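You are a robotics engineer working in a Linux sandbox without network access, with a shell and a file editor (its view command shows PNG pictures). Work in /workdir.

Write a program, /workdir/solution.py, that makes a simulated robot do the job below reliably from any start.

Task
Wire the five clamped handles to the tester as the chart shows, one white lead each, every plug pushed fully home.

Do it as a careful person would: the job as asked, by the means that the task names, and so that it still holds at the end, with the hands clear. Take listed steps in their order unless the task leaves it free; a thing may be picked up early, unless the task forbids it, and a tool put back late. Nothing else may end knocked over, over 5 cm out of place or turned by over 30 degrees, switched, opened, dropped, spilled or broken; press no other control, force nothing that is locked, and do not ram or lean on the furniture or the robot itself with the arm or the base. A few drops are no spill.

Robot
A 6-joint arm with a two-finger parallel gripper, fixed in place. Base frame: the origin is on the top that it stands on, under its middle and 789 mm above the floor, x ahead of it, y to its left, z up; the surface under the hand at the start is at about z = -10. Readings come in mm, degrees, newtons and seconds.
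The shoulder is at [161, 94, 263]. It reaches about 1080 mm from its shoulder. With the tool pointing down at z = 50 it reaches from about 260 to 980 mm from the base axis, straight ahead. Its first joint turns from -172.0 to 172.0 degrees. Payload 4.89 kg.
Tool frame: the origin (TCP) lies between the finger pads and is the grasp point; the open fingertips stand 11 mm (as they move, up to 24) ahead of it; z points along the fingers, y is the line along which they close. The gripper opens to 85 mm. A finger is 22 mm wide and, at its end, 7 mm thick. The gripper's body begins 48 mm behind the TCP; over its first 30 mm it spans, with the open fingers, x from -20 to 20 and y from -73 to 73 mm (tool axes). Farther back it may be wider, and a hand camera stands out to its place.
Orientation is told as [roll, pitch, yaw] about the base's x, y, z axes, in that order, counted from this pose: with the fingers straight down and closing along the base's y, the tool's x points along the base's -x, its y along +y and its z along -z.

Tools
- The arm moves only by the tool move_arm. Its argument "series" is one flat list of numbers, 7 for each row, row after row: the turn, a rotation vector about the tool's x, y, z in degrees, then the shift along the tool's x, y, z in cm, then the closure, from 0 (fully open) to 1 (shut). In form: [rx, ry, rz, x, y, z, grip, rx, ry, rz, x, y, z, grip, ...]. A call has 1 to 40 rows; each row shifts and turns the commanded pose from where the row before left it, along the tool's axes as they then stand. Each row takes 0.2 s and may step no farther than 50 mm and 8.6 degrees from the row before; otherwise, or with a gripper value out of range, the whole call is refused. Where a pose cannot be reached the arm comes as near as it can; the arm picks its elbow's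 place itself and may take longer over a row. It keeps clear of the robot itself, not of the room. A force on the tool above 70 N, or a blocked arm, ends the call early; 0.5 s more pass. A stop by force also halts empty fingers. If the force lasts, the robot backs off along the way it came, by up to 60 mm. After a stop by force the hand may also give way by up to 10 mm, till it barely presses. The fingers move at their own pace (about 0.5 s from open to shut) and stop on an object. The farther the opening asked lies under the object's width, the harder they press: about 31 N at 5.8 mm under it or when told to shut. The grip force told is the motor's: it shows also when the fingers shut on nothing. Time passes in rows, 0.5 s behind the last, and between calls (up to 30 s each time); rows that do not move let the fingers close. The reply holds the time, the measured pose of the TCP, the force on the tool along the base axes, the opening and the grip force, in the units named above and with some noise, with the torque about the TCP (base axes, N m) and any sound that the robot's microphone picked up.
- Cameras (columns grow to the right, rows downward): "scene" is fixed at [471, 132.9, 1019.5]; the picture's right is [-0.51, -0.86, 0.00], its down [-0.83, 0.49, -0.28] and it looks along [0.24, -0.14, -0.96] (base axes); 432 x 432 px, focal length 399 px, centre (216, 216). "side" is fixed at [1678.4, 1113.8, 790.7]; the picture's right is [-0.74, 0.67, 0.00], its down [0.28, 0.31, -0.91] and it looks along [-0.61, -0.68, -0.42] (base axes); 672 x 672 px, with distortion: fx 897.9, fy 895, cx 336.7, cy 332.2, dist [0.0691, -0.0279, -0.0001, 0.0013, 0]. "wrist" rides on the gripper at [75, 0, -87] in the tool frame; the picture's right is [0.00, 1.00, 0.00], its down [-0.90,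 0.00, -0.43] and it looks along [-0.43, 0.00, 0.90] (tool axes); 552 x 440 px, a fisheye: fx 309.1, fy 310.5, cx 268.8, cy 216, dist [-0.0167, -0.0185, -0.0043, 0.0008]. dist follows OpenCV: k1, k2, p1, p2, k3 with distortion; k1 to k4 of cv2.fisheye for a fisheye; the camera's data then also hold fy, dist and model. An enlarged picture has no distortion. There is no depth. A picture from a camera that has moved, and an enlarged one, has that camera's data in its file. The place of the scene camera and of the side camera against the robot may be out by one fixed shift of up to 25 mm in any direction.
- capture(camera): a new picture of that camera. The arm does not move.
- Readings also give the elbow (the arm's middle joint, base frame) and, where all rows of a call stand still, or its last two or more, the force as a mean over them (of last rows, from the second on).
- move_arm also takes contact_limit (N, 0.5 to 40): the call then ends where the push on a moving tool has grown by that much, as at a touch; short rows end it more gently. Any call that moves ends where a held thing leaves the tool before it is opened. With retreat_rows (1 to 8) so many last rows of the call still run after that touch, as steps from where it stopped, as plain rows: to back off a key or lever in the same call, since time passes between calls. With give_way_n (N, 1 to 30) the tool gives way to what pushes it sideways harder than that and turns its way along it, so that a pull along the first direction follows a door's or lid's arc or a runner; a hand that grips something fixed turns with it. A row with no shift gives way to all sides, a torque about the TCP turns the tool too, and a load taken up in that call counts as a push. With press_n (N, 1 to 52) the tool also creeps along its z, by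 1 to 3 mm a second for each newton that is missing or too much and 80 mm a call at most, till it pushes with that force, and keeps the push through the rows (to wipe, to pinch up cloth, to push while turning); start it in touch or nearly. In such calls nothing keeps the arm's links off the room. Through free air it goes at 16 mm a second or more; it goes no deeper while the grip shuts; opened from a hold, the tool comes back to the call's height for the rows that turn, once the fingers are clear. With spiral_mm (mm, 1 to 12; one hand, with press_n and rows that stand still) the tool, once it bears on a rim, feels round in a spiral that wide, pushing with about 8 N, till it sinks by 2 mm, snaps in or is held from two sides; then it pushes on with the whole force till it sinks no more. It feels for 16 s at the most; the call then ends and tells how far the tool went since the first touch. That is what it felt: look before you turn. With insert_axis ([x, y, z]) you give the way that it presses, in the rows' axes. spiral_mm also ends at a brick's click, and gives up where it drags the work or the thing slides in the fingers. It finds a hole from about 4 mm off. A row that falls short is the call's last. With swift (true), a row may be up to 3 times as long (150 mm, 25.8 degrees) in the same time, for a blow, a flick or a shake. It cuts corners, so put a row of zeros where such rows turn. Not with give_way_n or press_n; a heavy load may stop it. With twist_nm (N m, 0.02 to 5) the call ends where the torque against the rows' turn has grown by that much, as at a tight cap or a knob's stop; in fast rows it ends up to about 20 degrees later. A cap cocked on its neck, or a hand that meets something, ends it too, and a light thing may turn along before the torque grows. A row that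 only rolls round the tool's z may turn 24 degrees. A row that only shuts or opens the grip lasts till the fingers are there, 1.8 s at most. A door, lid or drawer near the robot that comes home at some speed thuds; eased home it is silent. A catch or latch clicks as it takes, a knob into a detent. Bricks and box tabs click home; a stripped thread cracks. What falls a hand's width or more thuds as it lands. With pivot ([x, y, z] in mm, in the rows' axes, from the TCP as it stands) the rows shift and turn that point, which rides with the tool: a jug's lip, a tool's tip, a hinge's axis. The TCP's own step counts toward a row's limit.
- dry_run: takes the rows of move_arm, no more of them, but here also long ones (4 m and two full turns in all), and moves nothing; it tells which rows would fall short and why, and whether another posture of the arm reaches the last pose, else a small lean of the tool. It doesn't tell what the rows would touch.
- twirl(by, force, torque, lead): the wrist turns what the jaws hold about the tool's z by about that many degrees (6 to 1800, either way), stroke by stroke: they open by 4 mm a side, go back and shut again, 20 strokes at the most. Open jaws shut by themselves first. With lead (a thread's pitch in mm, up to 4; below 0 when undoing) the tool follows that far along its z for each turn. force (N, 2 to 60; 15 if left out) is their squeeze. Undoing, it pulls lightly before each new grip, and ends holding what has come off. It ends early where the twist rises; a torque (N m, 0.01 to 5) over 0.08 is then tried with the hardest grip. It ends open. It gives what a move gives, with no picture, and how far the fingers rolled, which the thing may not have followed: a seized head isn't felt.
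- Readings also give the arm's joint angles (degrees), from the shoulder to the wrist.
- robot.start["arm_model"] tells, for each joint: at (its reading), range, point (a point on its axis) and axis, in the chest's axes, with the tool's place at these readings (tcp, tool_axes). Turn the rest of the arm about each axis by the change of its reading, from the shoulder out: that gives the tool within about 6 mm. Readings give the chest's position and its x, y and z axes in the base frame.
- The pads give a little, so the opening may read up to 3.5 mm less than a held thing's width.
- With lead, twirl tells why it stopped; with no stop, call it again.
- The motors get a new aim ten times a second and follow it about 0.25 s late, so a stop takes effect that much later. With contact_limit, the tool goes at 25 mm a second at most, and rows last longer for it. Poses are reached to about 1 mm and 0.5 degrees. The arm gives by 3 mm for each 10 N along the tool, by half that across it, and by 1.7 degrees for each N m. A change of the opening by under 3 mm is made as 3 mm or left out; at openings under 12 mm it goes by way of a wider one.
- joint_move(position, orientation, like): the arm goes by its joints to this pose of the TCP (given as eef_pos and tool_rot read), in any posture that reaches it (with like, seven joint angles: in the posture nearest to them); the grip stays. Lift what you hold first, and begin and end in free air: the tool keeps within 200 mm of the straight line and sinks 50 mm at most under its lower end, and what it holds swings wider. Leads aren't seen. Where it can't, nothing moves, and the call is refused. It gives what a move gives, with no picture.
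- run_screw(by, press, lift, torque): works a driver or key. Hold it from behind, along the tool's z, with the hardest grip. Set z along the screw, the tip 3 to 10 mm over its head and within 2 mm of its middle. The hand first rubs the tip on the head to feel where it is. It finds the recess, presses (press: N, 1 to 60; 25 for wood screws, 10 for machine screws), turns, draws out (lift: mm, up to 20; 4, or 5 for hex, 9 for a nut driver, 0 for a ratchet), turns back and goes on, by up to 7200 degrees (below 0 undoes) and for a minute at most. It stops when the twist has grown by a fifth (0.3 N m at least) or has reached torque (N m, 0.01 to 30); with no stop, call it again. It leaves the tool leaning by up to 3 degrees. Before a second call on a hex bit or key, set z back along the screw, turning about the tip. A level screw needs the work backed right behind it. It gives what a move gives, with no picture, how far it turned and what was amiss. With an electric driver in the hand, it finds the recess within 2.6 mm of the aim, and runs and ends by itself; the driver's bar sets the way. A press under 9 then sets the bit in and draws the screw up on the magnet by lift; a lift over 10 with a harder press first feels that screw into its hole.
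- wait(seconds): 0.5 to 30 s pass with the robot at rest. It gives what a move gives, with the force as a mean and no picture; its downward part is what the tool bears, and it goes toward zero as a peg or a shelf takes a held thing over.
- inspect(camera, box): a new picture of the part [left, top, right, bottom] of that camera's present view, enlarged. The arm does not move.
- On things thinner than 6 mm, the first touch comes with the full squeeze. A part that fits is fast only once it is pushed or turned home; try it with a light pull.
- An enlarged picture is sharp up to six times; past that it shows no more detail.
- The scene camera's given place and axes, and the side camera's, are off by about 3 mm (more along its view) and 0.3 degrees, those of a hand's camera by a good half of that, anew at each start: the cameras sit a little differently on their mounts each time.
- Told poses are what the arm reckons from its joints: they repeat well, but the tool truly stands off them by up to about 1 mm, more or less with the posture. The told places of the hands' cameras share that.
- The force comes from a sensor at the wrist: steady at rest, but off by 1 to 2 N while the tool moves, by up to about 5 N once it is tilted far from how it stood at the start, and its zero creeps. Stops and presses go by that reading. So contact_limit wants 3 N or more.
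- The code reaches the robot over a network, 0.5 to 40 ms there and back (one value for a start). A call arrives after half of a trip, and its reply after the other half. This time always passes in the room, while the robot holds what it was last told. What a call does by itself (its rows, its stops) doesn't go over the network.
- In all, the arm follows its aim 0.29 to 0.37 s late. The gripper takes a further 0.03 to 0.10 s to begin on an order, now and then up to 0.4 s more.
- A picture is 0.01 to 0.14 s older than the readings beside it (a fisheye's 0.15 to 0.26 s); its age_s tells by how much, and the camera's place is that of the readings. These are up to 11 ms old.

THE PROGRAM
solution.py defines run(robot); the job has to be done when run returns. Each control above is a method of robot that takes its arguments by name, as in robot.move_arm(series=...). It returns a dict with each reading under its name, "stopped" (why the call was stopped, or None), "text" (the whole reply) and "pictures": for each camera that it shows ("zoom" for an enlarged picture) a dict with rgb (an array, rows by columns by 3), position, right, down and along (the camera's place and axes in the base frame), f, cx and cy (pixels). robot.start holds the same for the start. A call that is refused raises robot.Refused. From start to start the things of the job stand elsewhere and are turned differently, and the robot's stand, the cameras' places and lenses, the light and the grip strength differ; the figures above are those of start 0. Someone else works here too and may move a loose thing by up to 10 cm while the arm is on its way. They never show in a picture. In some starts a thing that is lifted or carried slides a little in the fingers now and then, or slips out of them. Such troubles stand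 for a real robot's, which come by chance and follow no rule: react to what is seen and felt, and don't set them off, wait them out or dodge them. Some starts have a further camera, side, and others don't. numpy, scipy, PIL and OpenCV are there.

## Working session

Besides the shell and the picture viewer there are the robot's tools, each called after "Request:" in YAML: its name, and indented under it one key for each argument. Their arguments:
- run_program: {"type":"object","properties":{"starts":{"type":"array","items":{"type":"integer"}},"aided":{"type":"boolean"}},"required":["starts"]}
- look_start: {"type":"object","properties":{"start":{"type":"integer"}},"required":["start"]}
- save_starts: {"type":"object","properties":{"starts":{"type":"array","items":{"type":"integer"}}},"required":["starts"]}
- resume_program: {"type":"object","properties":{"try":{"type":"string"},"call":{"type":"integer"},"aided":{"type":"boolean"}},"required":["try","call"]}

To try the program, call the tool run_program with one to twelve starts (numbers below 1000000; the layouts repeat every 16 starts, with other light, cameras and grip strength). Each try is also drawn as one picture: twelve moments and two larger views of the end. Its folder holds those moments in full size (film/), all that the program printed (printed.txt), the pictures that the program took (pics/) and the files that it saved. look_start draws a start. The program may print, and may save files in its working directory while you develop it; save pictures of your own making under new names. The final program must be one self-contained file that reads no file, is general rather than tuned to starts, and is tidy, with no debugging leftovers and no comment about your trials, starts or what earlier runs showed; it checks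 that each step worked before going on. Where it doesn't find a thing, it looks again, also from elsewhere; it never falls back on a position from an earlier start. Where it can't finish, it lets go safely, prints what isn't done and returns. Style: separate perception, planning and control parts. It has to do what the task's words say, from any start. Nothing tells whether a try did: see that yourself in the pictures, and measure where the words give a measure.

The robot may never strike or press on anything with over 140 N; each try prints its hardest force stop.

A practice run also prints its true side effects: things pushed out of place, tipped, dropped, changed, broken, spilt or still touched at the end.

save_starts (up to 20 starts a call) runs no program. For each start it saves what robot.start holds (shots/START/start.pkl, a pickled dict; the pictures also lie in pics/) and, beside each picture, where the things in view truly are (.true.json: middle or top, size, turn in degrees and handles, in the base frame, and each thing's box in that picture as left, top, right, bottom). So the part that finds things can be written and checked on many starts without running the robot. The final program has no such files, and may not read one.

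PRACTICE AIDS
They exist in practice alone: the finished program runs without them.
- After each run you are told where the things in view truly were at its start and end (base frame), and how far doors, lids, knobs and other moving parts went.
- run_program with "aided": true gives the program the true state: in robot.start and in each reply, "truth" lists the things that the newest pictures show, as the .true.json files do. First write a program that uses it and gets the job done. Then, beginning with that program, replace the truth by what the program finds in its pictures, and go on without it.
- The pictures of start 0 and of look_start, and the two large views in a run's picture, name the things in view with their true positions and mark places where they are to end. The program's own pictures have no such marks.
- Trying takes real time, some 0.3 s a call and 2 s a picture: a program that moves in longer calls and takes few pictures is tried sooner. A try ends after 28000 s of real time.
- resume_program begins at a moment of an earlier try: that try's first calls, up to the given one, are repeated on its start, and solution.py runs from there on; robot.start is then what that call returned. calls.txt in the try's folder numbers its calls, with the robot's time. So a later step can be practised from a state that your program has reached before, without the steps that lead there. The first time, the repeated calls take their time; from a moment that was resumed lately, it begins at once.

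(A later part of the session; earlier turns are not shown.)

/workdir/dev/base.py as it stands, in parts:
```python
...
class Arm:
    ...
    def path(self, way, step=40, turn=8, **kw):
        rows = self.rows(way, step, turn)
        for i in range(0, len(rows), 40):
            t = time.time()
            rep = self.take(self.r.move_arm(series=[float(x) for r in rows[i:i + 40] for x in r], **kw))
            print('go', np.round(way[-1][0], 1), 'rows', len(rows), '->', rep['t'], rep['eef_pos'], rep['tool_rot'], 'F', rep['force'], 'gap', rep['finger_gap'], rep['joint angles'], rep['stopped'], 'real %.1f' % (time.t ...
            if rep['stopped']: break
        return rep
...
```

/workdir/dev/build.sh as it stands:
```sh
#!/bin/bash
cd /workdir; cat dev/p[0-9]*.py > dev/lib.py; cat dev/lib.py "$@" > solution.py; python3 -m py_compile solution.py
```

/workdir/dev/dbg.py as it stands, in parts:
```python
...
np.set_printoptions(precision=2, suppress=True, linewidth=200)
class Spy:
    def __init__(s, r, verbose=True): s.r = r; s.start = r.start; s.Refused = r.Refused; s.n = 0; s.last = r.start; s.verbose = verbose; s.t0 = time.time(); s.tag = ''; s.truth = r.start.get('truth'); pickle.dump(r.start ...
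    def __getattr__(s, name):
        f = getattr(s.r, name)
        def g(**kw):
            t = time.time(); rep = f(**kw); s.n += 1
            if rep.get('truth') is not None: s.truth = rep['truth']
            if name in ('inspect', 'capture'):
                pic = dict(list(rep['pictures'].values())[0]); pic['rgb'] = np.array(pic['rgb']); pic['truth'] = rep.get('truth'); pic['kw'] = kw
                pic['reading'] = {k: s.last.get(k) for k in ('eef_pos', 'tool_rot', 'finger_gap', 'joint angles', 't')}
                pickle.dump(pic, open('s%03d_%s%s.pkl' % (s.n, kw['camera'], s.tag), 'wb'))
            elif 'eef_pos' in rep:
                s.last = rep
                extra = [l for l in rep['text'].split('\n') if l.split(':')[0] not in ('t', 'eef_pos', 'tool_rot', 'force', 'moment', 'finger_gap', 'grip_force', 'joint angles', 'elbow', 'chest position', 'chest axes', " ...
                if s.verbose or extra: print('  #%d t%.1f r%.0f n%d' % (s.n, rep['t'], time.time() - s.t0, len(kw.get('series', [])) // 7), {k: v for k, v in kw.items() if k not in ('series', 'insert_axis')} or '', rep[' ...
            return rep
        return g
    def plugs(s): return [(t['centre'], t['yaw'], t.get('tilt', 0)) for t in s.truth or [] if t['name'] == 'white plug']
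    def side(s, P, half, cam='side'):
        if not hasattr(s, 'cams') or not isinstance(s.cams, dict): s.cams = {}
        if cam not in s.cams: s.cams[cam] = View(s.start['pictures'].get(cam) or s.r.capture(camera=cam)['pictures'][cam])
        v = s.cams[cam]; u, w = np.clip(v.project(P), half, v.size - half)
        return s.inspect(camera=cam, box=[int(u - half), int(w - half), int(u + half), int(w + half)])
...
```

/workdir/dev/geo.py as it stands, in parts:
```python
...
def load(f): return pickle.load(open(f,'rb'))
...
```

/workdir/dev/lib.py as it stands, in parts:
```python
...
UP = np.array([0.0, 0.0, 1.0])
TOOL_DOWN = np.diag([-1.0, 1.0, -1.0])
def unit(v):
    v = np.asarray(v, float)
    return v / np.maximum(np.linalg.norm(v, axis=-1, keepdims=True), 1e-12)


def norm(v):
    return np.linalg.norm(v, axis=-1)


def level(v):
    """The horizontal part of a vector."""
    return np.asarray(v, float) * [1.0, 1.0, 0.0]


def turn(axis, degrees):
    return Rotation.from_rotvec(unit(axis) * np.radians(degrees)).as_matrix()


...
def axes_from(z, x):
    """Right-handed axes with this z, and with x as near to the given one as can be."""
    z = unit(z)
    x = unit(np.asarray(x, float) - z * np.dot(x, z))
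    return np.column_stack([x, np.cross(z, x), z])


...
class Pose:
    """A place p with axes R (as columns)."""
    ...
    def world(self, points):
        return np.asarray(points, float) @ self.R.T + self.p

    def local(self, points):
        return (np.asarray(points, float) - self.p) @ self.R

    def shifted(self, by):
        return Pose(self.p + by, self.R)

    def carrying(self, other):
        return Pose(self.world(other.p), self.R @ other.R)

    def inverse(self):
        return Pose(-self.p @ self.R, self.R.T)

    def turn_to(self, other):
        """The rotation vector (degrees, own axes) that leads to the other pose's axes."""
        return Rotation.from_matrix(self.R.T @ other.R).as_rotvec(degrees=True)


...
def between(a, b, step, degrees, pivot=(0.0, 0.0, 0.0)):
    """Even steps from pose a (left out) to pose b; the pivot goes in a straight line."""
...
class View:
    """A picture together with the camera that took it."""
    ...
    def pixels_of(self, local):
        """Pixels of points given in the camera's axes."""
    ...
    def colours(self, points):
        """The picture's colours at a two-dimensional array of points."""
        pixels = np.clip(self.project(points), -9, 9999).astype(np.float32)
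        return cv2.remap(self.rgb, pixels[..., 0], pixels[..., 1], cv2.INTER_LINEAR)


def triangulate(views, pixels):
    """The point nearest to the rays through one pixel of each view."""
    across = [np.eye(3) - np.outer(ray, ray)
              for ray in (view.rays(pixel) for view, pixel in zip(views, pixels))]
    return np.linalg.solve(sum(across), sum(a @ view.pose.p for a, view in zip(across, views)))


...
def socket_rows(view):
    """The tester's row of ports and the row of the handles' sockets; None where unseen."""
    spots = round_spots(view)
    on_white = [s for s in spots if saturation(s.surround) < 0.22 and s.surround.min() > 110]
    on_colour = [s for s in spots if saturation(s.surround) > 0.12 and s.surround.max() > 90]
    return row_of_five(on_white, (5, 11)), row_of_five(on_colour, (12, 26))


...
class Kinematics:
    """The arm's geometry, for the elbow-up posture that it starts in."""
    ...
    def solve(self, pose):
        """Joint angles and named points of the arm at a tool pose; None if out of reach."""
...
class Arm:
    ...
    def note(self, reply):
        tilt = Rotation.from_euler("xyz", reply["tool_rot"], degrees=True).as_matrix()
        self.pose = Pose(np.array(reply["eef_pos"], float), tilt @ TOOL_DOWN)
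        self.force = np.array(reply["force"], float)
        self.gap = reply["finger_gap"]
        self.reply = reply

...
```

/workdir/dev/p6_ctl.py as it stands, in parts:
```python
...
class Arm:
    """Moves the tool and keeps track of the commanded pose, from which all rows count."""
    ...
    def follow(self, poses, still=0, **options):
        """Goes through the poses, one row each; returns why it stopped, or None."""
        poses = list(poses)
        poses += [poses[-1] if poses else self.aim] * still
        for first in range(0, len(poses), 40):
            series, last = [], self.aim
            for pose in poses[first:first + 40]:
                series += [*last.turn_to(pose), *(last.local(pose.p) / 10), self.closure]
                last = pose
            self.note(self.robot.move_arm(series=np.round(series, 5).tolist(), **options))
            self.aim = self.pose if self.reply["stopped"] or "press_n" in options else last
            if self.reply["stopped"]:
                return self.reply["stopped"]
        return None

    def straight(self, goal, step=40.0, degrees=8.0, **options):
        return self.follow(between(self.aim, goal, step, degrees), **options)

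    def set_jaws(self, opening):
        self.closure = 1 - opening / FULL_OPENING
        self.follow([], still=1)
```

View /workdir/v/a.png

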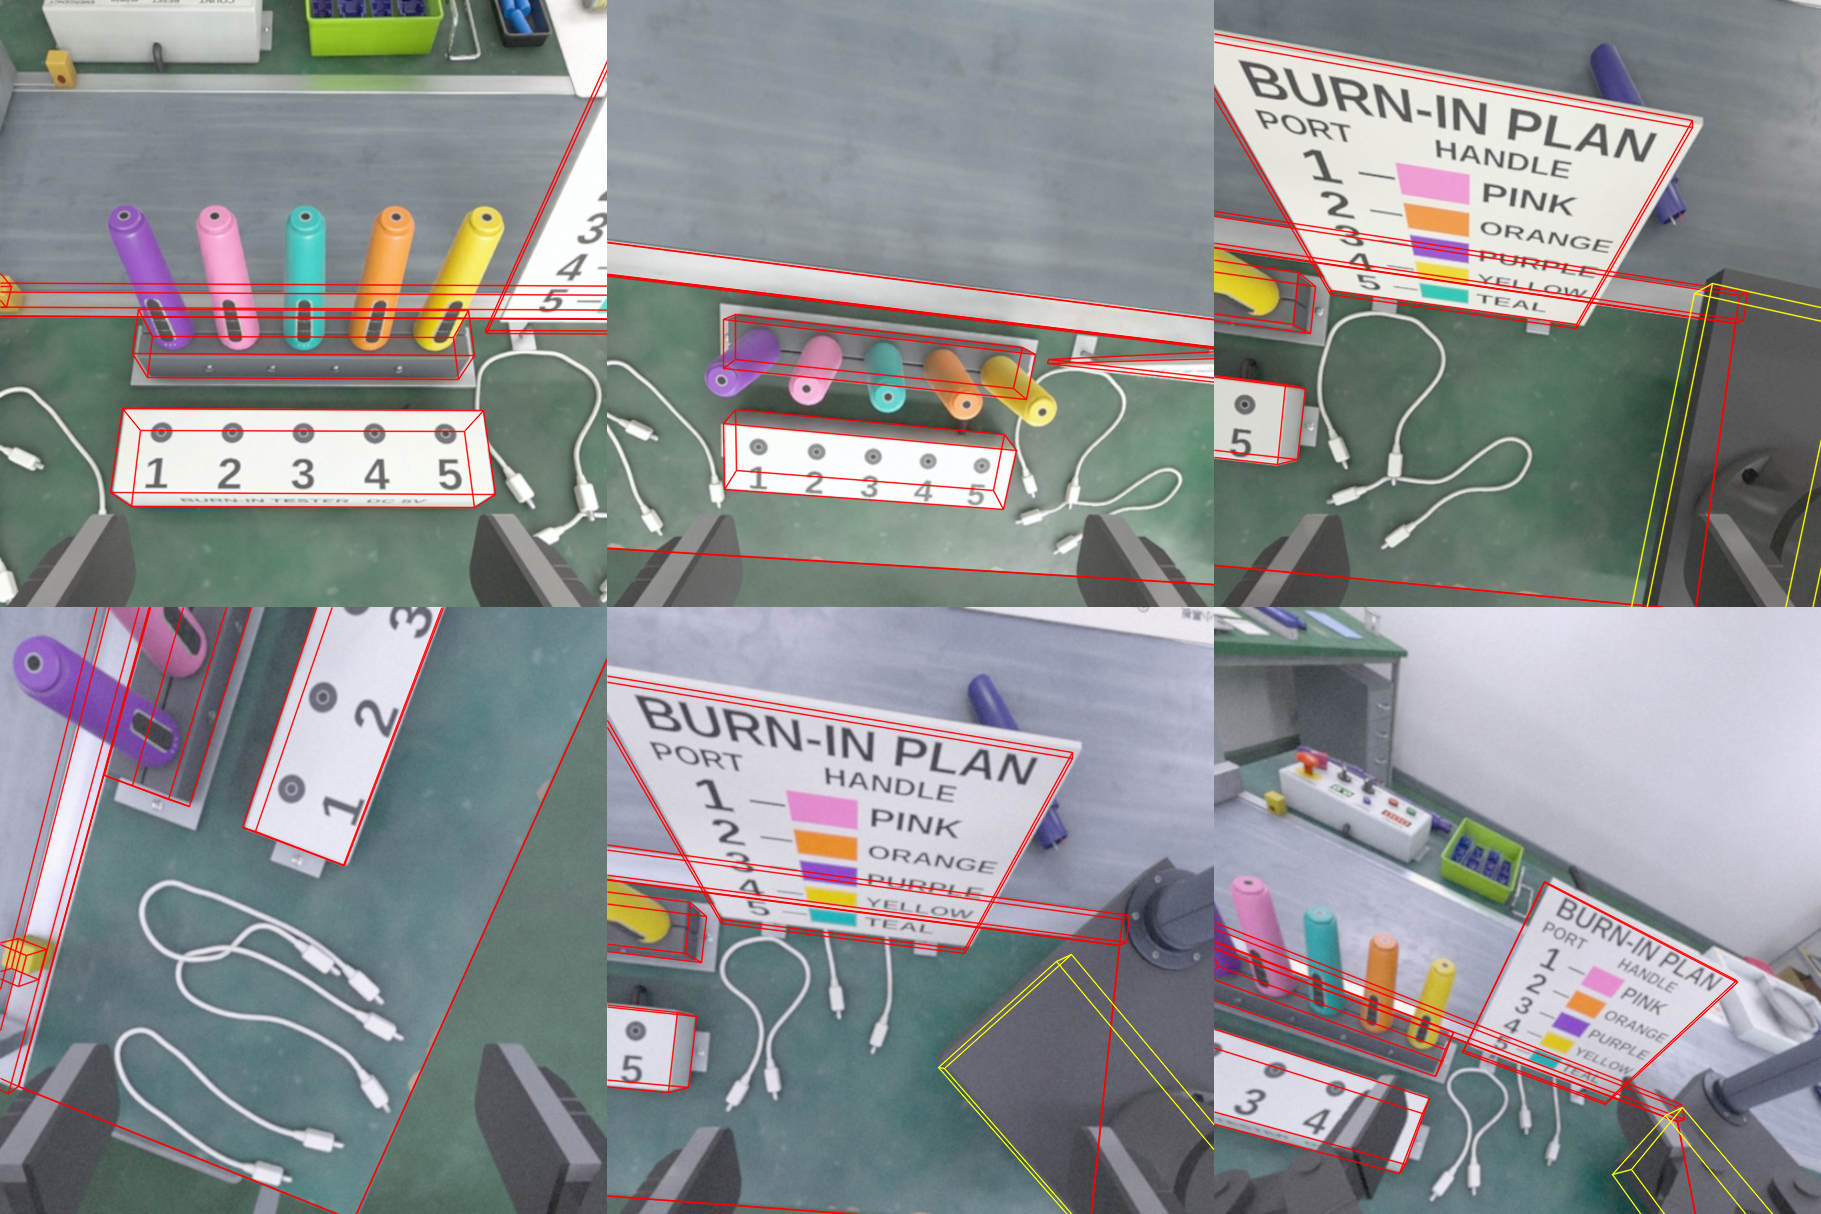

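```bash
cd /workdir; python3 - <<'EOF'
s=open('dev/p6_ctl.py').read()
s=s.replace('''            self.aim = self.pose if self.reply["stopped"] or "press_n" in options else last
            if self.reply["stopped"]:
                return self.reply["stopped"]
''','''            stopped = self.reply["stopped"]
            if "out of reach" in self.reply["text"]:
                stopped = "out of reach"
            self.aim = self.pose if stopped or "press_n" in options else last
            if stopped:
                return stopped
''')
open('dev/p6_ctl.py','w').write(s)
s=open('dev/dbg.py').read()
s=s.replace("class Spy:","""import builtins
def print(*a):
    with open('log.txt', 'a') as f: builtins.print(*a, file=f)
class Spy:""")
open('dev/dbg.py','w').write(s)
EOF
cat > dev/e4.py <<'EOF'
def run(robot):
    robot = Spy(robot); a = Arm(robot); kin = Kinematics(robot.start)
    a.straight(Pose(np.array([*a.aim.p[:2], 400.]), a.aim.R))
    cam = np.array(robot.start['pictures']['side']['position'])
    p = np.array([650, 300, 450.]); to = unit(cam - p - [0, 0, 100])
    zt = unit(-UP + to * to[2])
    for x in (np.cross(zt, to), -to):
        a.straight(Pose(p, axes_from(zt, x)), still=2)
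        for g in (85, 24):
            a.set_jaws(g); robot.side(p + [0, 0, 70], 90)
        robot.side(p + [-60, -30, 170], 150)
    # self collision
    rng = np.random.default_rng(0); out = []
    a.straight(Pose(np.array([500, 0, 400.]), TOOL_DOWN), still=1)
    t = time.time()
    while time.time() - t < 200 and len(out) < 600:
        az = rng.uniform(0, 360); tl = rng.uniform(0, 70)
        zt = turn(UP, az) @ turn([0, 1, 0], tl) @ -UP
        g = Pose(np.array([rng.uniform(230, 600), rng.uniform(-100, 100), rng.uniform(20, 350)]), axes_from(zt, turn(UP, rng.uniform(-150, 150)) @ [-1, 0, 0]))
        if kin.solve(g) is None: continue
        rep = robot.r.dry_run(series=[*a.aim.turn_to(g), *(a.aim.local(g.p) / 10), a.closure])
        out.append((g.p, g.R, rep['text']))
        if len(out) < 12: print(rep)
    pickle.dump(out, open('dry.pkl', 'wb')); print(len(out), time.time() - t)
    a.follow([], still=1)
EOF
dev/build.sh dev/dbg.py dev/e4.py
```

```text
(no output)
```

Request:
run_program:
  starts: [0]

```text
start 0: the program ran to its end; ended at 26 s after 615 calls; force stops 0; side effects: none; picture: runs/005_start0/film.png
truly, at the start (base frame, mm): white lead middle [1054.0, 20.0, -7.0]; white plug middle [1013.0, 133.0, -3.0], turned -155.0 degrees; white plug middle [1017.0, 99.0, -3.0], turned -171.0 degrees; white lead middle [1014.0, -43.0, -7.0]; white plug middle [1001.0, 72.0, -3.0], turned -170.0 degrees; white plug middle [922.0, 7.0, -3.0], turned -111.0 degrees; white lead middle [919.0, 2.0, -5.0]; white plug middle [908.0, 120.0, -3.0], turned -150.0 degrees; white plug middle [836.0, 71.0, -3.0], turned -169.0 degrees; white lead middle [442.0, -88.0, -7.0]; white plug middle [467.0, 5.0, -3.0], turned -149.0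 degrees; white plug middle [409.0, 10.0, -3.0], turned -174.0 degrees; white lead middle [339.0, 11.0, -6.0]; white plug middle [452.0, 50.0, -3.0], turned 120.0 degrees; white plug middle [393.0, 83.0, -3.0], turned 136.0 degrees; finished handle number eleven minus button middle [236.0, -380.0, 24.0], slid to -0.0 (shut 0.0, open 1.0)
truly, at the end (base frame, mm): white lead middle [1054.0, 20.0, -7.0]; white plug middle [1013.0, 133.0, -3.0], turned -155.0 degrees; white plug middle [1017.0, 99.0, -3.0], turned -171.0 degrees; white lead middle [1014.0, -43.0, -7.0]; white plug middle [1001.0, 72.0, -3.0], turned -170.0 degrees; white plug middle [922.0, 7.0, -3.0], turned -111.0 degrees; white lead middle [919.0, 2.0, -5.0]; white plug middle [908.0, 120.0, -3.0], turned -150.0 degrees; white plug middle [836.0, 71.0, -3.0], turned -169.0 degrees; white lead middle [442.0, -88.0, -7.0]; white plug middle [467.0, 5.0, -3.0], turned -149.0 degrees; white plug middle [409.0, 10.0, -3.0], turned -174.0 degrees; white lead middle [339.0, 11.0, -6.0]; white plug middle [452.0, 50.0, -3.0], turned 120.0 degrees; white plug middle [393.0, 83.0, -3.0], turned 136.0 degrees
truly, parts that move: finished handle number eleven minus button slides from 0 (shut) to 1 (open) mm: -0 at the start, -0 to -0 on the way, -0 at the end
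```

```bash
cd /workdir; cat runs/005_start0/log.txt | cut -c1-420 | tail -15
cat > /tmp/a.py <<'EOF'
import sys,pickle,time,glob; sys.path.insert(0,'/workdir/dev')
from lib import *
ims=[]
for k,f in enumerate(sorted(glob.glob('runs/005_start0/s*side.pkl'))):
    p=pickle.load(open(f,'rb')); v=View(p); r=p['reading']; T=Pose(np.array(r['eef_pos']),Rotation.from_euler('xyz',r['tool_rot'],degrees=True).as_matrix()@TOOL_DOWN)
    v.pose=v.pose.shifted(np.array([-1,-17.5,5.]))
    s=0.4 if k%3<2 else 0.8
    A,Z=np.meshgrid((np.arange(550)-275)*s,(np.arange(550)-475)*s)
    P=np.stack([A,0*A,Z] if k<3 else [0*A,A,Z],-1)
    im=v.colours(T.world(P))[:,:,::-1].copy(); im=(255*(im/255.)**0.6).astype(np.uint8)
    st=20 if k%3<2 else 50
    for a in range(-200,201,st):
        cv2.putText(im,str(a),(int(a/s+265),545),0,0.35,(0,0,255))
        for z in range(-400,41,st):
            cv2.circle(im,(int(a/s+275),int(z/s+475)),1,(0,0,255),-1); cv2.putText(im,str(z),(0,int(z/s+478)),0,0.35,(0,0,255))
    ims.append(im)
cv2.imwrite('v/a.png',np.vstack([np.hstack(ims[i:i+3]) for i in range(0,6,3)]))
EOF
python3 /tmp/a.py
```

```text
  #11 t13.8 r11 n1  [650.7, 300.2, 450.0] [-0.2, -10.5, 38.3] F [0.1, -0.8, -0.6] M [0.11, 0.01, 0.01] g 24.4 ['mean force: [0.04, -0.55, -0.68]']
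  #14 t16.6 r14 n10  [500.4, 0.6, 399.4] [-0.1, -0.1, -0.2] F [0.1, 0.6, -0.1] M [-0.08, 0.01, 0.0] g 24.4 
{'stopped': None, 'text': 'would fall short: row 1 (row 1: joint 6 at its end (1 is at the shoulder); short by 54.0 mm and 23.0 degrees; another posture of the arm reaches the last pose)', 'would fall short': 'row 1 (row 1: joint 6 at its end (1 is at the shoulder); short by 54.0 mm and 23.0 degrees; another posture of the arm reaches the last pose)', 'pictures': {}}
{'stopped': None, 'text': 'every row is in reach', 'every row is in reach': '', 'pictures': {}}
{'stopped': None, 'text': 'every row is in reach', 'every row is in reach': '', 'pictures': {}}
{'stopped': None, 'text': 'every row is in reach', 'every row is in reach': '', 'pictures': {}}
{'stopped': None, 'text': "would fall short: row 1 (row 1: the arm would meet the robot's body; short by 42.0 mm and 8.0 degrees; no clear posture reaches the last pose from here; it does with the tool turned by [-18.0, 23.0, 7.0] degrees about the base axes)", 'would fall short': "row 1 (row 1: the arm would meet the robot's body; short by 42.0 mm and 8.0 degrees; no clear posture reaches the last pose from here; it
{'stopped': None, 'text': 'every row is in reach', 'every row is in reach': '', 'pictures': {}}
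{'stopped': None, 'text': "would fall short: row 1 (row 1: the arm would meet the robot's body; short by 47.0 mm and 6.0 degrees; another posture of the arm reaches the last pose)", 'would fall short': "row 1 (row 1: the arm would meet the robot's body; short by 47.0 mm and 6.0 degrees; another posture of the arm reaches the last pose)", 'pictures': {}}
{'stopped': None, 'text': 'every row is in reach', 'every row is in reach': '', 'pictures': {}}
{'stopped': None, 'text': 'every row is in reach', 'every row is in reach': '', 'pictures': {}}
{'stopped': None, 'text': 'every row is in reach', 'every row is in reach': '', 'pictures': {}}
{'stopped': None, 'text': 'every row is in reach', 'every row is in reach': '', 'pictures': {}}
600 40.225109338760376
  #15 t25.8 r55 n1  [500.5, 0.8, 399.5] [-0.2, -0.1, -0.2] F [-0.1, 0.3, -0.2] M [-0.04, -0.02, 0.0] g 24.4 ['mean force: [0.03, 0.45, -0.24]']
```

View /workdir/v/a.png

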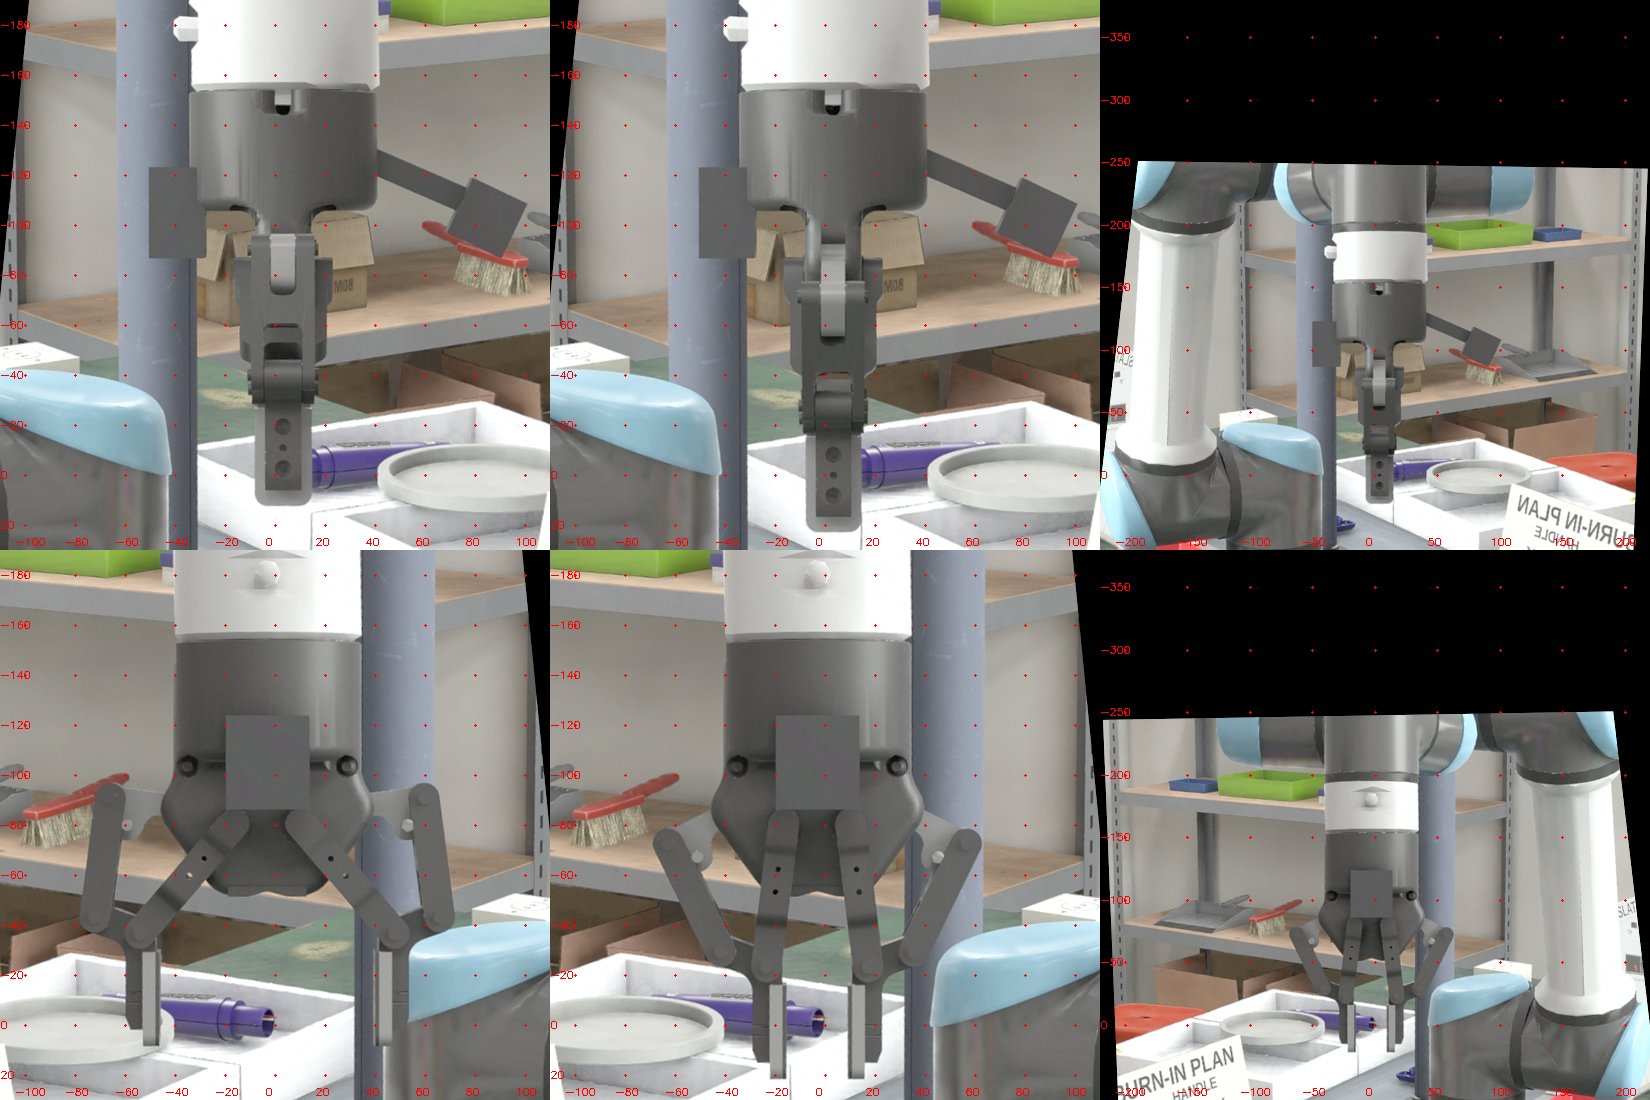

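```bash
cd /workdir; cat > dev/p4_kin.py <<'EOF'
# ======================================================================================
# Planning
# ======================================================================================

FINGER_TIP = 23.5
CAMERA_MOUNT = Pose(np.array([75.0, 0.0, -87.0]), axes_from([-0.4294, 0, 0.9031], [0, 1, 0]))


def hand_balls(opening):
    """Balls (x, y, z, radius; tool axes) that cover the hand, but for the fingers' ends."""
    half = opening / 2
    back = np.interp(opening, [25, 55, 85], [0, 3, 12])
    pairs = [(x, half + 6, z - back, 8) for x in (-5, 5) for z in (4, -8)]
    pairs += [(0, half + 8, -26 - back, 16), (0, half + 22, -34 - back, 14),
              (0, half / 2 + 38, -53 - back, 15), (0, half / 4 + 52, -73 - back, 15)]
    middle = [(0, 0, -76, 28), (0, 0, -102, 40), (0, 0, -130, 42), (0, 0, -160, 42),
              (0, 0, -190, 44), (-40, 0, -106, 25), (82, 0, -103, 20), (55, 0, -120, 14)]
    return np.array(pairs + [(x, -y, z, r) for x, y, z, r in pairs] + middle, float)


class Kinematics:
    """The arm's geometry, in the elbow-up posture that it starts in."""

    def __init__(self, reading):
        model = reading["arm_model"]
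        point, axis = np.array(model["point"]), np.array(model["axis"])
        self.root = point[0] + reading["chest position"]
        sides = (point - point[0]) @ axis[1]
        flat = point - np.outer(sides, axis[1])
        self.upper_side, self.fore_side, self.wrist_side = sides[[1, 3, 6]]
        self.upper, self.fore = norm(flat[3] - flat[1]), norm(flat[4] - flat[3])
        self.neck = abs((point[6] - point[5]) @ axis[5])
        self.hand = abs((model["tcp"] - point[5]) @ axis[6])
        self.limits = np.delete(np.array(model["range"]), 2, axis=0)

    def solve(self, places, axes):
        """For many tool poses: joint angles, and balls round the wrist and the long links."""
        x_tool, y_tool, z_tool = axes.transpose(2, 0, 1)
        wrist = places - self.hand * z_tool
        x, y, _ = (wrist - self.root).T
        swing = np.arctan2(y, x) - np.arcsin(np.minimum(self.wrist_side / np.hypot(x, y), 1))
        out = np.column_stack([np.cos(swing), np.sin(swing), 0 * swing])
        left = np.column_stack([-np.sin(swing), np.cos(swing), 0 * swing])
        pitch = np.arctan2(-(z_tool * out).sum(1), -z_tool[:, 2])
        neck = out * np.cos(pitch)[:, None] - np.outer(np.sin(pitch), UP)
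        corner = wrist - self.neck * neck
        far, high = ((corner - self.root) * out).sum(1), corner[:, 2] - self.root[2]
        bend = np.arccos(np.clip((far ** 2 + high ** 2 - self.upper ** 2 - self.fore ** 2)
                                 / (2 * self.upper * self.fore), -1, 1))
        lift = np.arctan2(far, high) - np.arctan2(self.fore * np.sin(bend),
                                                  self.upper + self.fore * np.cos(bend))
        joints = np.degrees(np.column_stack([
            swing, lift, bend, lift + bend - pitch,
            np.arccos(np.clip((z_tool * left).sum(1), -1, 1)),
            np.arctan2((y_tool * neck).sum(1), -(x_tool * neck).sum(1))]))
        elbow = self.root + self.upper * (out * np.sin(lift)[:, None] + np.outer(np.cos(lift), UP))
        fore_end = corner - (self.wrist_side - self.fore_side) * left
        shoulder = self.root + self.upper_side * left

        def chain(*links):
            return np.concatenate([
                np.pad(np.linspace(a, b, count, axis=1), ((0, 0), (0, 0), (0, 1)),
                       constant_values=radius) for a, b, count, radius in links], axis=1)

        wrist_balls = chain((wrist + 25 * z_tool, wrist - 25 * z_tool, 2, 46),
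                            (wrist - 40 * neck, corner - 25 * neck, 3, 46),
                            (corner - 45 * left, fore_end - 25 * left, 4, 46))
        link_balls = chain((fore_end + 60 * unit(elbow - fore_end), elbow, 8, 46),
                           (shoulder, elbow + self.upper_side * left, 9, 56),
                           (self.root + 0 * left, shoulder + 15 * left, 4, 70),
                           (self.root + 0 * left, self.root + 0 * left - 140 * UP, 3, 76))
        return joints, wrist_balls, link_balls


EOF
dev/build.sh; cat > /tmp/a.py <<'EOF'
import sys,pickle,time,glob; sys.path.insert(0,'/workdir/dev')
from lib import *
np.set_printoptions(precision=0,suppress=True,linewidth=200)
k=Kinematics(pickle.load(open('shots/0/start.pkl','rb')))
D=pickle.load(open('runs/005_start0/dry.pkl','rb')); S=Pose(np.array([500,0,400.]),TOOL_DOWN); hb=hand_balls(24)
rows=[]
for p,R,t in D:
    ps=between(S,Pose(p,R),20,5); P=np.array([q.p for q in ps]); A=np.array([q.R for q in ps])
    j,w,l=k.solve(P,A); h=np.concatenate([P[:,None]+np.einsum('nij,kj->nki',A,hb[:,:3]),np.broadcast_to(hb[None,:,3:],(len(P),len(hb),1))],2)
    d=norm(h[:,:,None,:3]-l[:,None,:,:3])-h[:,:,None,3]-l[:,None,:,3]
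    dw=norm(w[:,:5,None,:3]-l[:,None,8:,:3])-w[:,:5,None,3]-l[:,None,8:,3]
    al=np.concatenate([h,w],1); q=np.abs(al[...,:3]-[0,-60,0])-[154,190,90]; dp=norm(np.maximum(q,0))-al[...,3]
    if 'joint' in t: continue
    rows.append(['body' in t,d[:,:,:8].min(),d[:,:,8:].min(),dw.min(),dp.min(),*j[-1]])
rows=np.array(rows); m=rows[:,1:5].min(1)
bad=rows[rows[:,0]==1]; print(len(bad),len(rows)); print(bad[np.argsort(-bad[:,1:5].min(1))][:14])
ok=rows[rows[:,0]==0]; print(ok[np.argsort(ok[:,1:5].min(1))][:14]); print(ok[:,1:5].min(0))
EOF
python3 /tmp/a.py
```

```text
68 587
[[   1.   50.  118.   42.   30.  -23.   58.  153.  249.  108.  -19.]
 [   1.  119.   37.   22.  134.    1.  -52.  159.  122.  100.   50.]
 [   1.   74.   92.   15.  109.  -28.   31.  160.  245.   79. -106.]
 [   1.  120.   96.   10.  122.  -22.  -20.  160.  142.   94. -129.]
 [   1.  123.  138.   10.  167.  -64.    9.  156.  161.   28.  167.]
 [   1.   38.  101.    9.  105.   19.   26.  160.  234.  134.   10.]
 [   1.   90.  144.    9.  153.  -11.   10.  160.  203.   96.  122.]
 [   1.   79.   72.    8.   45.  -25.   54.  157.  262.   55.   -0.]
 [   1.  124.  115.    8.  122.  -60.   24.  158.  163.   57.  149.]
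 [   1.  121.  130.    6.  174.  -43.    4.  160.  173.   71.   80.]
 [   1.  122.  125.    5.  212.  -49.  -13.  160.  168.   52. -179.]
 [   1.  102.  129.    5.  150.  -15.    1.  160.  172.  105.  125.]
 [   1.  123.   91.    4.  137.  -42.    5.  161.  167.   71.   -7.]
 [   1.  110.   68.    1.   82.  -41.    4.  161.  157.  103.   -1.]]
[[   0.  124.   -0.   59.  212.  -88.  -62.  155.   78.   46.   49.]
 [   0.    3.  110.   26.   60.    5.   58.  141.  248.  146.  125.]
 [   0.  102.  147.   13.  197.  -23.  -10.  159.  202.   77.   74.]
 [   0.  103.   93.   14.   49.    2.   13.  159.  158.  114.   36.]
 [   0.  123.   83.   15.  151.  -23.  -26.  159.  139.   84. -151.]
 [   0.  123.   16.   93.  189.  -44.  -60.  148.   93.   84.   -2.]
 [   0.   95.  154.   19.  175.  -26.    5.  158.  201.   89. -122.]
 [   0.   85.   99.   21.  180.   10.  -17.  158.  145.  146. -129.]
 [   0.  124.   21.   35.  151.  -50.  -50.  158.  105.   73.   42.]
 [   0.  123.  148.   21.  204.  -52.   -6.  158.  175.   40. -164.]
 [   0.   22.  145.   43.   58.   23.   56.  137.  210.  155.  156.]
 [   0.   95.  152.   22.  140.  -14.   19.  158.  206.   84.   61.]
 [   0.  121.   23.  158.  165.  -71.  -18.  136.   71.   79.   -8.]
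 [   0.   25.  105.   39.   85.   -5.   42.  151.  258.  125.  -93.]]
[ 3. -0. 13. 36.]
```

```bash
cd /workdir; cat > dev/p2_rig.py <<'EOF'
# ---- the rig -------------------------------------------------------------------------

PORT_HEIGHT = 50.0


class Bench(Pose):
    """Bench coordinates: the origin is on the top under the middle port, x runs along the
    ports away from the robot, y from the handles towards the bench's front edge."""

    @classmethod
    def under(cls, ports):
        middle = np.mean(ports, axis=0)
        along = unit(level(ports[0] - ports[-1]))
        return cls(middle - PORT_HEIGHT * UP, axes_from(UP, along * np.sign(along @ middle)))


def survey_sockets(views, bench):
    """Fits the ten sockets and the hand camera's mounting error to several views.

    Returns the ports and the handles' sockets, each from left to right as read from the front,
    the handles' colours and the camera's correction; None if the views do not settle them.
    """
    sightings = [[] for _ in range(10)]
    for view in views:
        for first, row in zip((0, 5), socket_rows(view)):
            for i, spot in enumerate(sorted(row or [], key=lambda s: -s.place @ bench.R[:, 0])):
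                sightings[first + i].append((view, spot))
    if min(map(len, sightings)) < 3:
        return None

    def unpack(x):
        return Pose(x[:3], Rotation.from_rotvec(x[3:6], degrees=True).as_matrix()), \
            x[6:].reshape(-1, 3)

    def misses(x):
        correction, sockets = unpack(x)
        pixels = [view.pixels_of(view.told.carrying(correction).local(socket)) - spot.pixel
                  for socket, seen in zip(sockets, sightings) for view, spot in seen]
        return np.concatenate([np.ravel(pixels) / 0.5, x[:3] / 2.0, x[3:6] / 0.2])

    guess = [triangulate([view for view, _ in seen], [spot.pixel for _, spot in seen])
             for seen in sightings]
    fit = least_squares(misses, np.concatenate([np.zeros(6), np.ravel(guess)]), loss="soft_l1")
    if np.median(np.abs(fit.fun)) > 1.5:
        return None
    correction, sockets = unpack(fit.x)
    colours = [np.median([spot.surround for _, spot in seen], axis=0) for seen in sightings[5:]]
    return sockets[:5], sockets[5:], np.array(colours), correction


EOF
cat > dev/p5_plan.py <<'EOF'
class Workspace:
    """Knows what the arm must keep clear of, and finds ways through it."""

    def __init__(self, kinematics, bench):
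        self.kinematics, self.bench = kinematics, bench
        chart = bench.carrying(Pose(np.array([-303.0, -115.0, 25.0]), turn([1, 0, 0], 12)))
        self.boxes = [(Pose(frame.world(np.add(low, high) / 2), frame.R),
                       np.subtract(high, low) / 2) for frame, low, high in (
            (bench, (-900, -900, -60), (440, 170, 0)),          # top
            (bench, (-155, -22, 0), (155, 52, 50)),             # tester
            (bench, (-155, -126, 0), (155, -78, 47)),           # clamp
            (bench, (-136, -118, 0), (136, -86, 181)),          # handles
            (chart, (-127, -8, -25), (127, 2, 254)),
            (bench, (-900, -500, 0), (440, -150, 18)),          # conveyor
            (bench, (300, -177, 0), (335, -148, 45)),           # its light barrier
            (bench, (370, -500, 0), (440, -150, 60)),           # its end stop
            (bench, (-690, -260, 0), (-590, -150, 1500)),       # mast beside the robot
            (Pose(np.zeros(3), np.eye(3)), (-155, -320, 0), (155, 132, 95)))]   # robot's plate
        self.cords = np.zeros((0, 3))

    def distance(self, points):
        """How far points are from the fixed things."""
        gaps = []
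        for frame, half in self.boxes:
            over = np.abs(frame.local(points)) - half
            gaps.append(norm(np.maximum(over, 0)) + np.minimum(over.max(-1), 0))
        return np.min(gaps, axis=0)

    def room(self, poses, opening):
        """For each pose: the room to spare from fixed things, from the robot itself and from
        the joints' ends (under 0: not allowed), and the room from plugged-in cords."""
        places, axes = np.array([q.p for q in poses]), np.array([q.R for q in poses])
        joints, wrist, links = self.kinematics.solve(places, axes)
        low, high = self.kinematics.limits.T
        play = np.minimum(joints - np.maximum(low + 4, [-180, -90, 16, -90, 20, -180]),
                          np.minimum(high - 4, [180, 120, 153, 240, 158, 180]) - joints)
        hand = np.tile(hand_balls(opening), (len(poses), 1, 1))
        hand[..., :3] = places[:, None] + hand[..., :3] @ axes.transpose(0, 2, 1)
        arm = np.concatenate([wrist, links[:, :17]], axis=1)

        def apart(a, b):
            return (norm(a[:, :, None, :3] - b[:, None, :, :3])
                    - a[:, :, None, 3] - b[:, None, :, 3]).min((1, 2))

        fixed = np.min([3 * play.min(1), apart(hand, links) - 15,
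                        apart(wrist[:, :5], links[:, 8:]) - 25,
                        (self.distance(hand[..., :3]) - 1.15 * hand[..., 3]).min(1),
                        (self.distance(arm[..., :3]) - arm[..., 3]).min(1) - 8], axis=0)
        if not len(self.cords):
            return fixed, np.full(len(poses), 500.0)
        cords = np.pad(self.cords, ((0, 0), (0, 1)))[None]
        return fixed, apart(np.concatenate([hand, wrist, links[:, :5]], axis=1), cords)

    def sweep(self, stations, step):
        """Rows through the stations' places. The fingers' direction changes evenly between
        stations, and so does the last joint, which therefore never runs into its ends."""
        def rolls(poses):
            return self.kinematics.solve(np.array([q.p for q in poses]),
                                         np.array([q.R for q in poses]))[0][:, 5]

        rows = []
        for a, b in zip(stations, stations[1:]):
            first, last = rolls([a, b])
            count = int(max(norm(b.p - a.p) / step, norm(a.turn_to(b)) / 8)) + 1
            while True:
                shares = np.arange(1, count + 1) / count
                leg = [Pose(a.p + s * (b.p - a.p),
                            axes_from((1 - s) * a.R[:, 2] + s * b.R[:, 2], [1, 0, 0]))
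                       for s in shares]
                wanted = first + shares * (last - first)
                leg = [Pose(q.p, q.R @ turn(UP, miss)) for q, miss in zip(leg, wanted - rolls(leg))]
                widest = max(norm(q.turn_to(r)) for q, r in zip([a] + leg, leg))
                if widest < 8.4 or count > 150:
                    break
                count = int(count * widest / 8.2) + 1
            rows += leg
        return rows

    def way(self, start, goal, opening, step=45.0):
        """A clear way as rows: straight if it can be, else by a rise. None if there is none."""
        ends = self.room([start, goal], opening)
        best, least = None, np.inf
        heights = [None] + [self.bench.p[2] + z for z in (120, 200, 290, 350, 420)]
        for height, aside in itertools.product(heights, (0, 1, 2)):
            stations = [start, goal]
            if height is not None:
                stations[1:1] = [self.within_reach(q.shifted(UP * (height - q.p[2])), opening)
                                 for q in (start, goal) if q.p[2] < height - 5]
            if aside:
                at = 1 + (height is not None and start.p[2] < height - 5)
                leg = self.sweep(stations[at - 1:at + 1], 45.0)
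                middle = leg[len(leg) // 2]
                place = self.bench.local(middle.p)
                place[:2] = np.clip(place[0], -170, 120), (place[1], 130)[aside - 1]
                stations.insert(at, Pose(self.bench.world(place), axes_from(-UP, middle.R[:, 0])))
            length = sum(norm(a.p - b.p) for a, b in zip(stations, stations[1:]))
            if length >= least:
                continue
            rows = self.sweep(stations, 20.0)
            fixed, cords = self.room(rows, opening)
            if fixed.min() < min(0, ends[0].min() - 1):
                continue
            away = np.array([[norm(q.p - end.p) for end in (start, goal)] for q in rows])
            tight = np.minimum((ends[0] + 0.2 * away).min(1), 18) - fixed
            brush = np.minimum((ends[1] + 0.2 * away).min(1), 35) - cords
            cost = length + 40 * max(tight.max(), 0) + 25 * max(brush.max(), 0)
            if cost < least:
                best, least = stations, cost
        return best and self.sweep(best, step)

    def within_reach(self, pose, opening):
        """The pose, drawn in towards the robot as far as the arm's length demands."""
        inward = -unit(level(pose.p))
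        poses = [pose.shifted(inward * by) for by in range(0, 200, 10)]
        joints = self.kinematics.solve(np.array([q.p for q in poses]),
                                       np.array([q.R for q in poses]))[0]
        return poses[int(np.argmax(joints[:, 2] > 22))]


def plug_in_hand(pitch):
    """How a plug sits in the tool once it is taken off the top with the fingers pitched
    by that much towards its pin. The plug's own x runs along its pin."""
    axes = turn([0, 1, 0], -pitch) @ np.diag([1.0, -1.0, -1.0])
    ahead = 22 * np.cos(np.radians(pitch)) - 9.0
    return Pose(np.array([-11.0, 0.0, FINGER_TIP]) + axes @ [ahead, 0.0, 5.0], axes)


EOF
cat > dev/e5.py <<'EOF'
def looking(eye, target, down):
    z = unit(target - eye); R = axes_from(z, np.cross(down, z))
    return Pose(eye, R).carrying(CAMERA_MOUNT.inverse())
def run(robot):
    robot = Spy(robot); a = Arm(robot); kin = Kinematics(robot.start)
    a.straight(Pose(np.array([*a.aim.p[:2], 400.]), a.aim.R))
    B = Bench(np.array([665.13, -17.67, -9.6]), turn(UP, 3.66)); W = Workspace(kin, B)
    def go(g, step=45, **kw):
        t = time.process_time(); rows = W.way(a.aim, g, a.gap, step); print('way', len(rows), W.room([g], a.gap), time.process_time() - t); return a.follow(rows, **kw)
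    views = []
    for eye, tgt, down in [([-50, -50, 480], [60, -50, 0], [1, 0, 0]), ([0, 130, 420], [0, 0, 60], [0, 1, 0]), ([130, -50, 450], [-40, -20, 0], [-1, 1, 0]), ([0, -200, 480], [0, 40, 0], [0, 1, 0])]:
        go(looking(B.world(eye), B.world(tgt), B.R @ down), still=2)
        views.append(View(robot.inspect(camera='wrist', box=[125, 10, 415, 300])['pictures']['zoom']))
    ports, handles, cols, corr = survey_sockets(views, B); B = Bench.under(ports); W = Workspace(kin, B); print(B, ports, handles, cols)
    def near(p):
        robot.side(B.world([0, 0, 80]), 200)
        c, yaw, tilt = min(robot.plugs(), key=lambda t: norm(np.array(t[0]) - p)); print('plug', B.local(c), yaw - 90 - 3.66, tilt)
        return Pose(np.array([*c[:2], B.p[2] + 6]), turn(UP, yaw - 90))
    def pick(P, pitch):
        H = plug_in_hand(pitch); g = P.carrying(H.inverse())
        a.closure = 1 - 26 / 85
        go(g.shifted(UP * 40)); a.straight(g.shifted(UP * 3)); a.straight(g.shifted(-UP * 6), step=1.5, contact_limit=4)
        print('touch', pitch, a.pose.p - g.p)
        a.straight(Pose(np.array([*g.p[:2], a.pose.p[2] + 1]), g.R)); a.set_jaws(0); robot.inspect(camera='wrist', box=[220, 180, 320, 280])
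        print('held at', a.pose.local(P.p), H.p); H.p = a.pose.local(P.p) * [1, 0, 1]
        return H
    def insert(S, H, az, slow):
        P = Pose(S + UP * 11.5, axes_from(B.R @ turn(UP, az) @ [1, 0, 0], -UP)); g = P.carrying(H.inverse())
        go(g.shifted(UP * 30), step=25); a.straight(g.shifted(UP * 12), still=2)
        robot.inspect(camera='wrist', box=[220, 160, 320, 260]); robot.side(S, 56); print([t for t in robot.plugs() if t[0][2] > 20])
        print('goal', g.p)
        if slow:
            for i in range(12):
                a.straight(a.aim.shifted(-UP * 1.5), still=1)
                if a.force[2] > 30: break
        else:
            a.follow([], still=3, press_n=25, spiral_mm=4, insert_axis=list(H.R[:, 0]))
        print('left', a.pose.p - g.p)
        robot.inspect(camera='wrist', box=[220, 160, 320, 260]); robot.side(S, 56); print([t for t in robot.plugs() if t[0][2] > 20])
        a.straight(Pose(a.pose.p, a.aim.R)); a.set_jaws(26)
        a.straight(a.aim.shifted(P.R[:, 2] * 50 + UP * 20), still=2); robot.inspect(camera='wrist', box=[200, 140, 340, 280])
    for k, (h, p0) in enumerate([(1, [393, 83, 0]), (3, [467, 5, 0])]):
        H = pick(near(np.array(p0)), 0)
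        a.straight(a.aim.shifted(UP * 100), step=25)
        def over(u, v, z, az): return B.carrying(Pose(np.array([u, v, z], float), turn(UP, az))).carrying(H.inverse())
        uA = 100
        a.follow(W.sweep([a.aim, over(uA - 280, 100, 400, 30)], 25)); robot.side(B.world([0, 0, 150]), 200)
        a.follow(W.sweep([a.aim, over(uA - 280, 100, 400, -30), over(uA - 260, 100, 320, -30), over(uA - 120, 100, 200, -30), over(uA, 100, 30, -30), over(uA, 100, 7, -30)], 25))
        a.set_jaws(26); a.straight(a.aim.shifted(UP * 50))
        H = pick(near(a.aim.p), 45)
        a.straight(a.aim.shifted(UP * 80), step=25)
        insert(ports[k], H, 70, k == 0)
        H = pick(near(B.world([uA - 300, 100, 0])), 45)
        a.straight(a.aim.shifted(UP * 100), step=25)
        mid = Pose(B.world([(B.local(ports[k])[0] + B.local(handles[h])[0]) / 2, -10, 270]), B.R @ turn(UP, -100)).carrying(H.inverse())
        a.follow(W.sweep([a.aim, mid], 25)); robot.side(B.world([0, 0, 150]), 150)
        insert(handles[h], H, -90, k == 0)
        robot.side(B.world([0, 0, 150]), 150); robot.side(B.world([0, -40, 100]), 100, 'scene')
        a.straight(a.aim.shifted(UP * 100))
        W.cords = np.vstack([W.cords, np.linspace(ports[k] + UP * 60, handles[h] + UP * 70, 8)])
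EOF
dev/build.sh dev/dbg.py dev/e5.py
```

```text
(no output)
```

Request:
run_program:
  starts: [0]
  aided: true

```text
start 0: the program ran to its end; ended at 216 s after 146 calls; force stops 0; side effects: none; picture: runs/006_start0/film.png
truly, at the start (base frame, mm): white lead middle [1054.0, 20.0, -7.0]; white plug middle [1013.0, 133.0, -3.0], turned -155.0 degrees; white plug middle [1017.0, 99.0, -3.0], turned -171.0 degrees; white lead middle [1014.0, -43.0, -7.0]; white plug middle [1001.0, 72.0, -3.0], turned -170.0 degrees; white plug middle [922.0, 7.0, -3.0], turned -111.0 degrees; white lead middle [919.0, 2.0, -5.0]; white plug middle [908.0, 120.0, -3.0], turned -150.0 degrees; white plug middle [836.0, 71.0, -3.0], turned -169.0 degrees; white lead middle [442.0, -88.0, -7.0]; white plug middle [467.0, 5.0, -3.0], turned -149.0 degrees; white plug middle [409.0, 10.0, -3.0], turned -174.0 degrees; white lead middle [339.0, 11.0, -6.0]; white plug middle [452.0, 50.0, -3.0], turned 120.0 degrees; white plug middle [393.0, 83.0, -3.0], turned 136.0 degrees; finished handle number eleven minus button middle [236.0, -380.0, 24.0], slid to -0.0 (shut 0.0, open 1.0)
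truly, at the end (base frame, mm): white lead middle [1054.0, 20.0, -7.0]; white plug middle [1013.0, 133.0, -3.0], turned -155.0 degrees; white plug middle [1017.0, 99.0, -3.0], turned -171.0 degrees; white lead middle [1014.0, -43.0, -7.0]; white plug middle [1001.0, 72.0, -3.0], turned -170.0 degrees; white plug middle [922.0, 7.0, -3.0], turned -111.0 degrees; white lead middle [919.0, 2.0, -5.0]; white plug middle [908.0, 120.0, -3.0], turned -150.0 degrees; white plug middle [836.0, 71.0, -3.0], turned -169.0 degrees; white lead middle [712.0, -79.0, 183.0]; white plug middle [725.0, -14.0, 56.0], turned -105.0 degrees; white plug middle [613.0, -128.0, 188.0], turned 5.0 degrees; white lead middle [765.0, 39.0, 20.0]; white plug middle [617.0, 76.0, -3.0], turned -84.0 degrees; white plug middle [786.0, -8.0, 57.0], turned 163.0 degrees
truly, parts that move: finished handle number eleven minus button slides from 0 (shut) to 1 (open) mm: -0 at the start, -0 to -0 on the way, -0 at the end; finished handle number eleven power button slides from 0 (shut) to 1 (open) mm: -0 at the start, -0 to -0 on the way, -0 at the end
```

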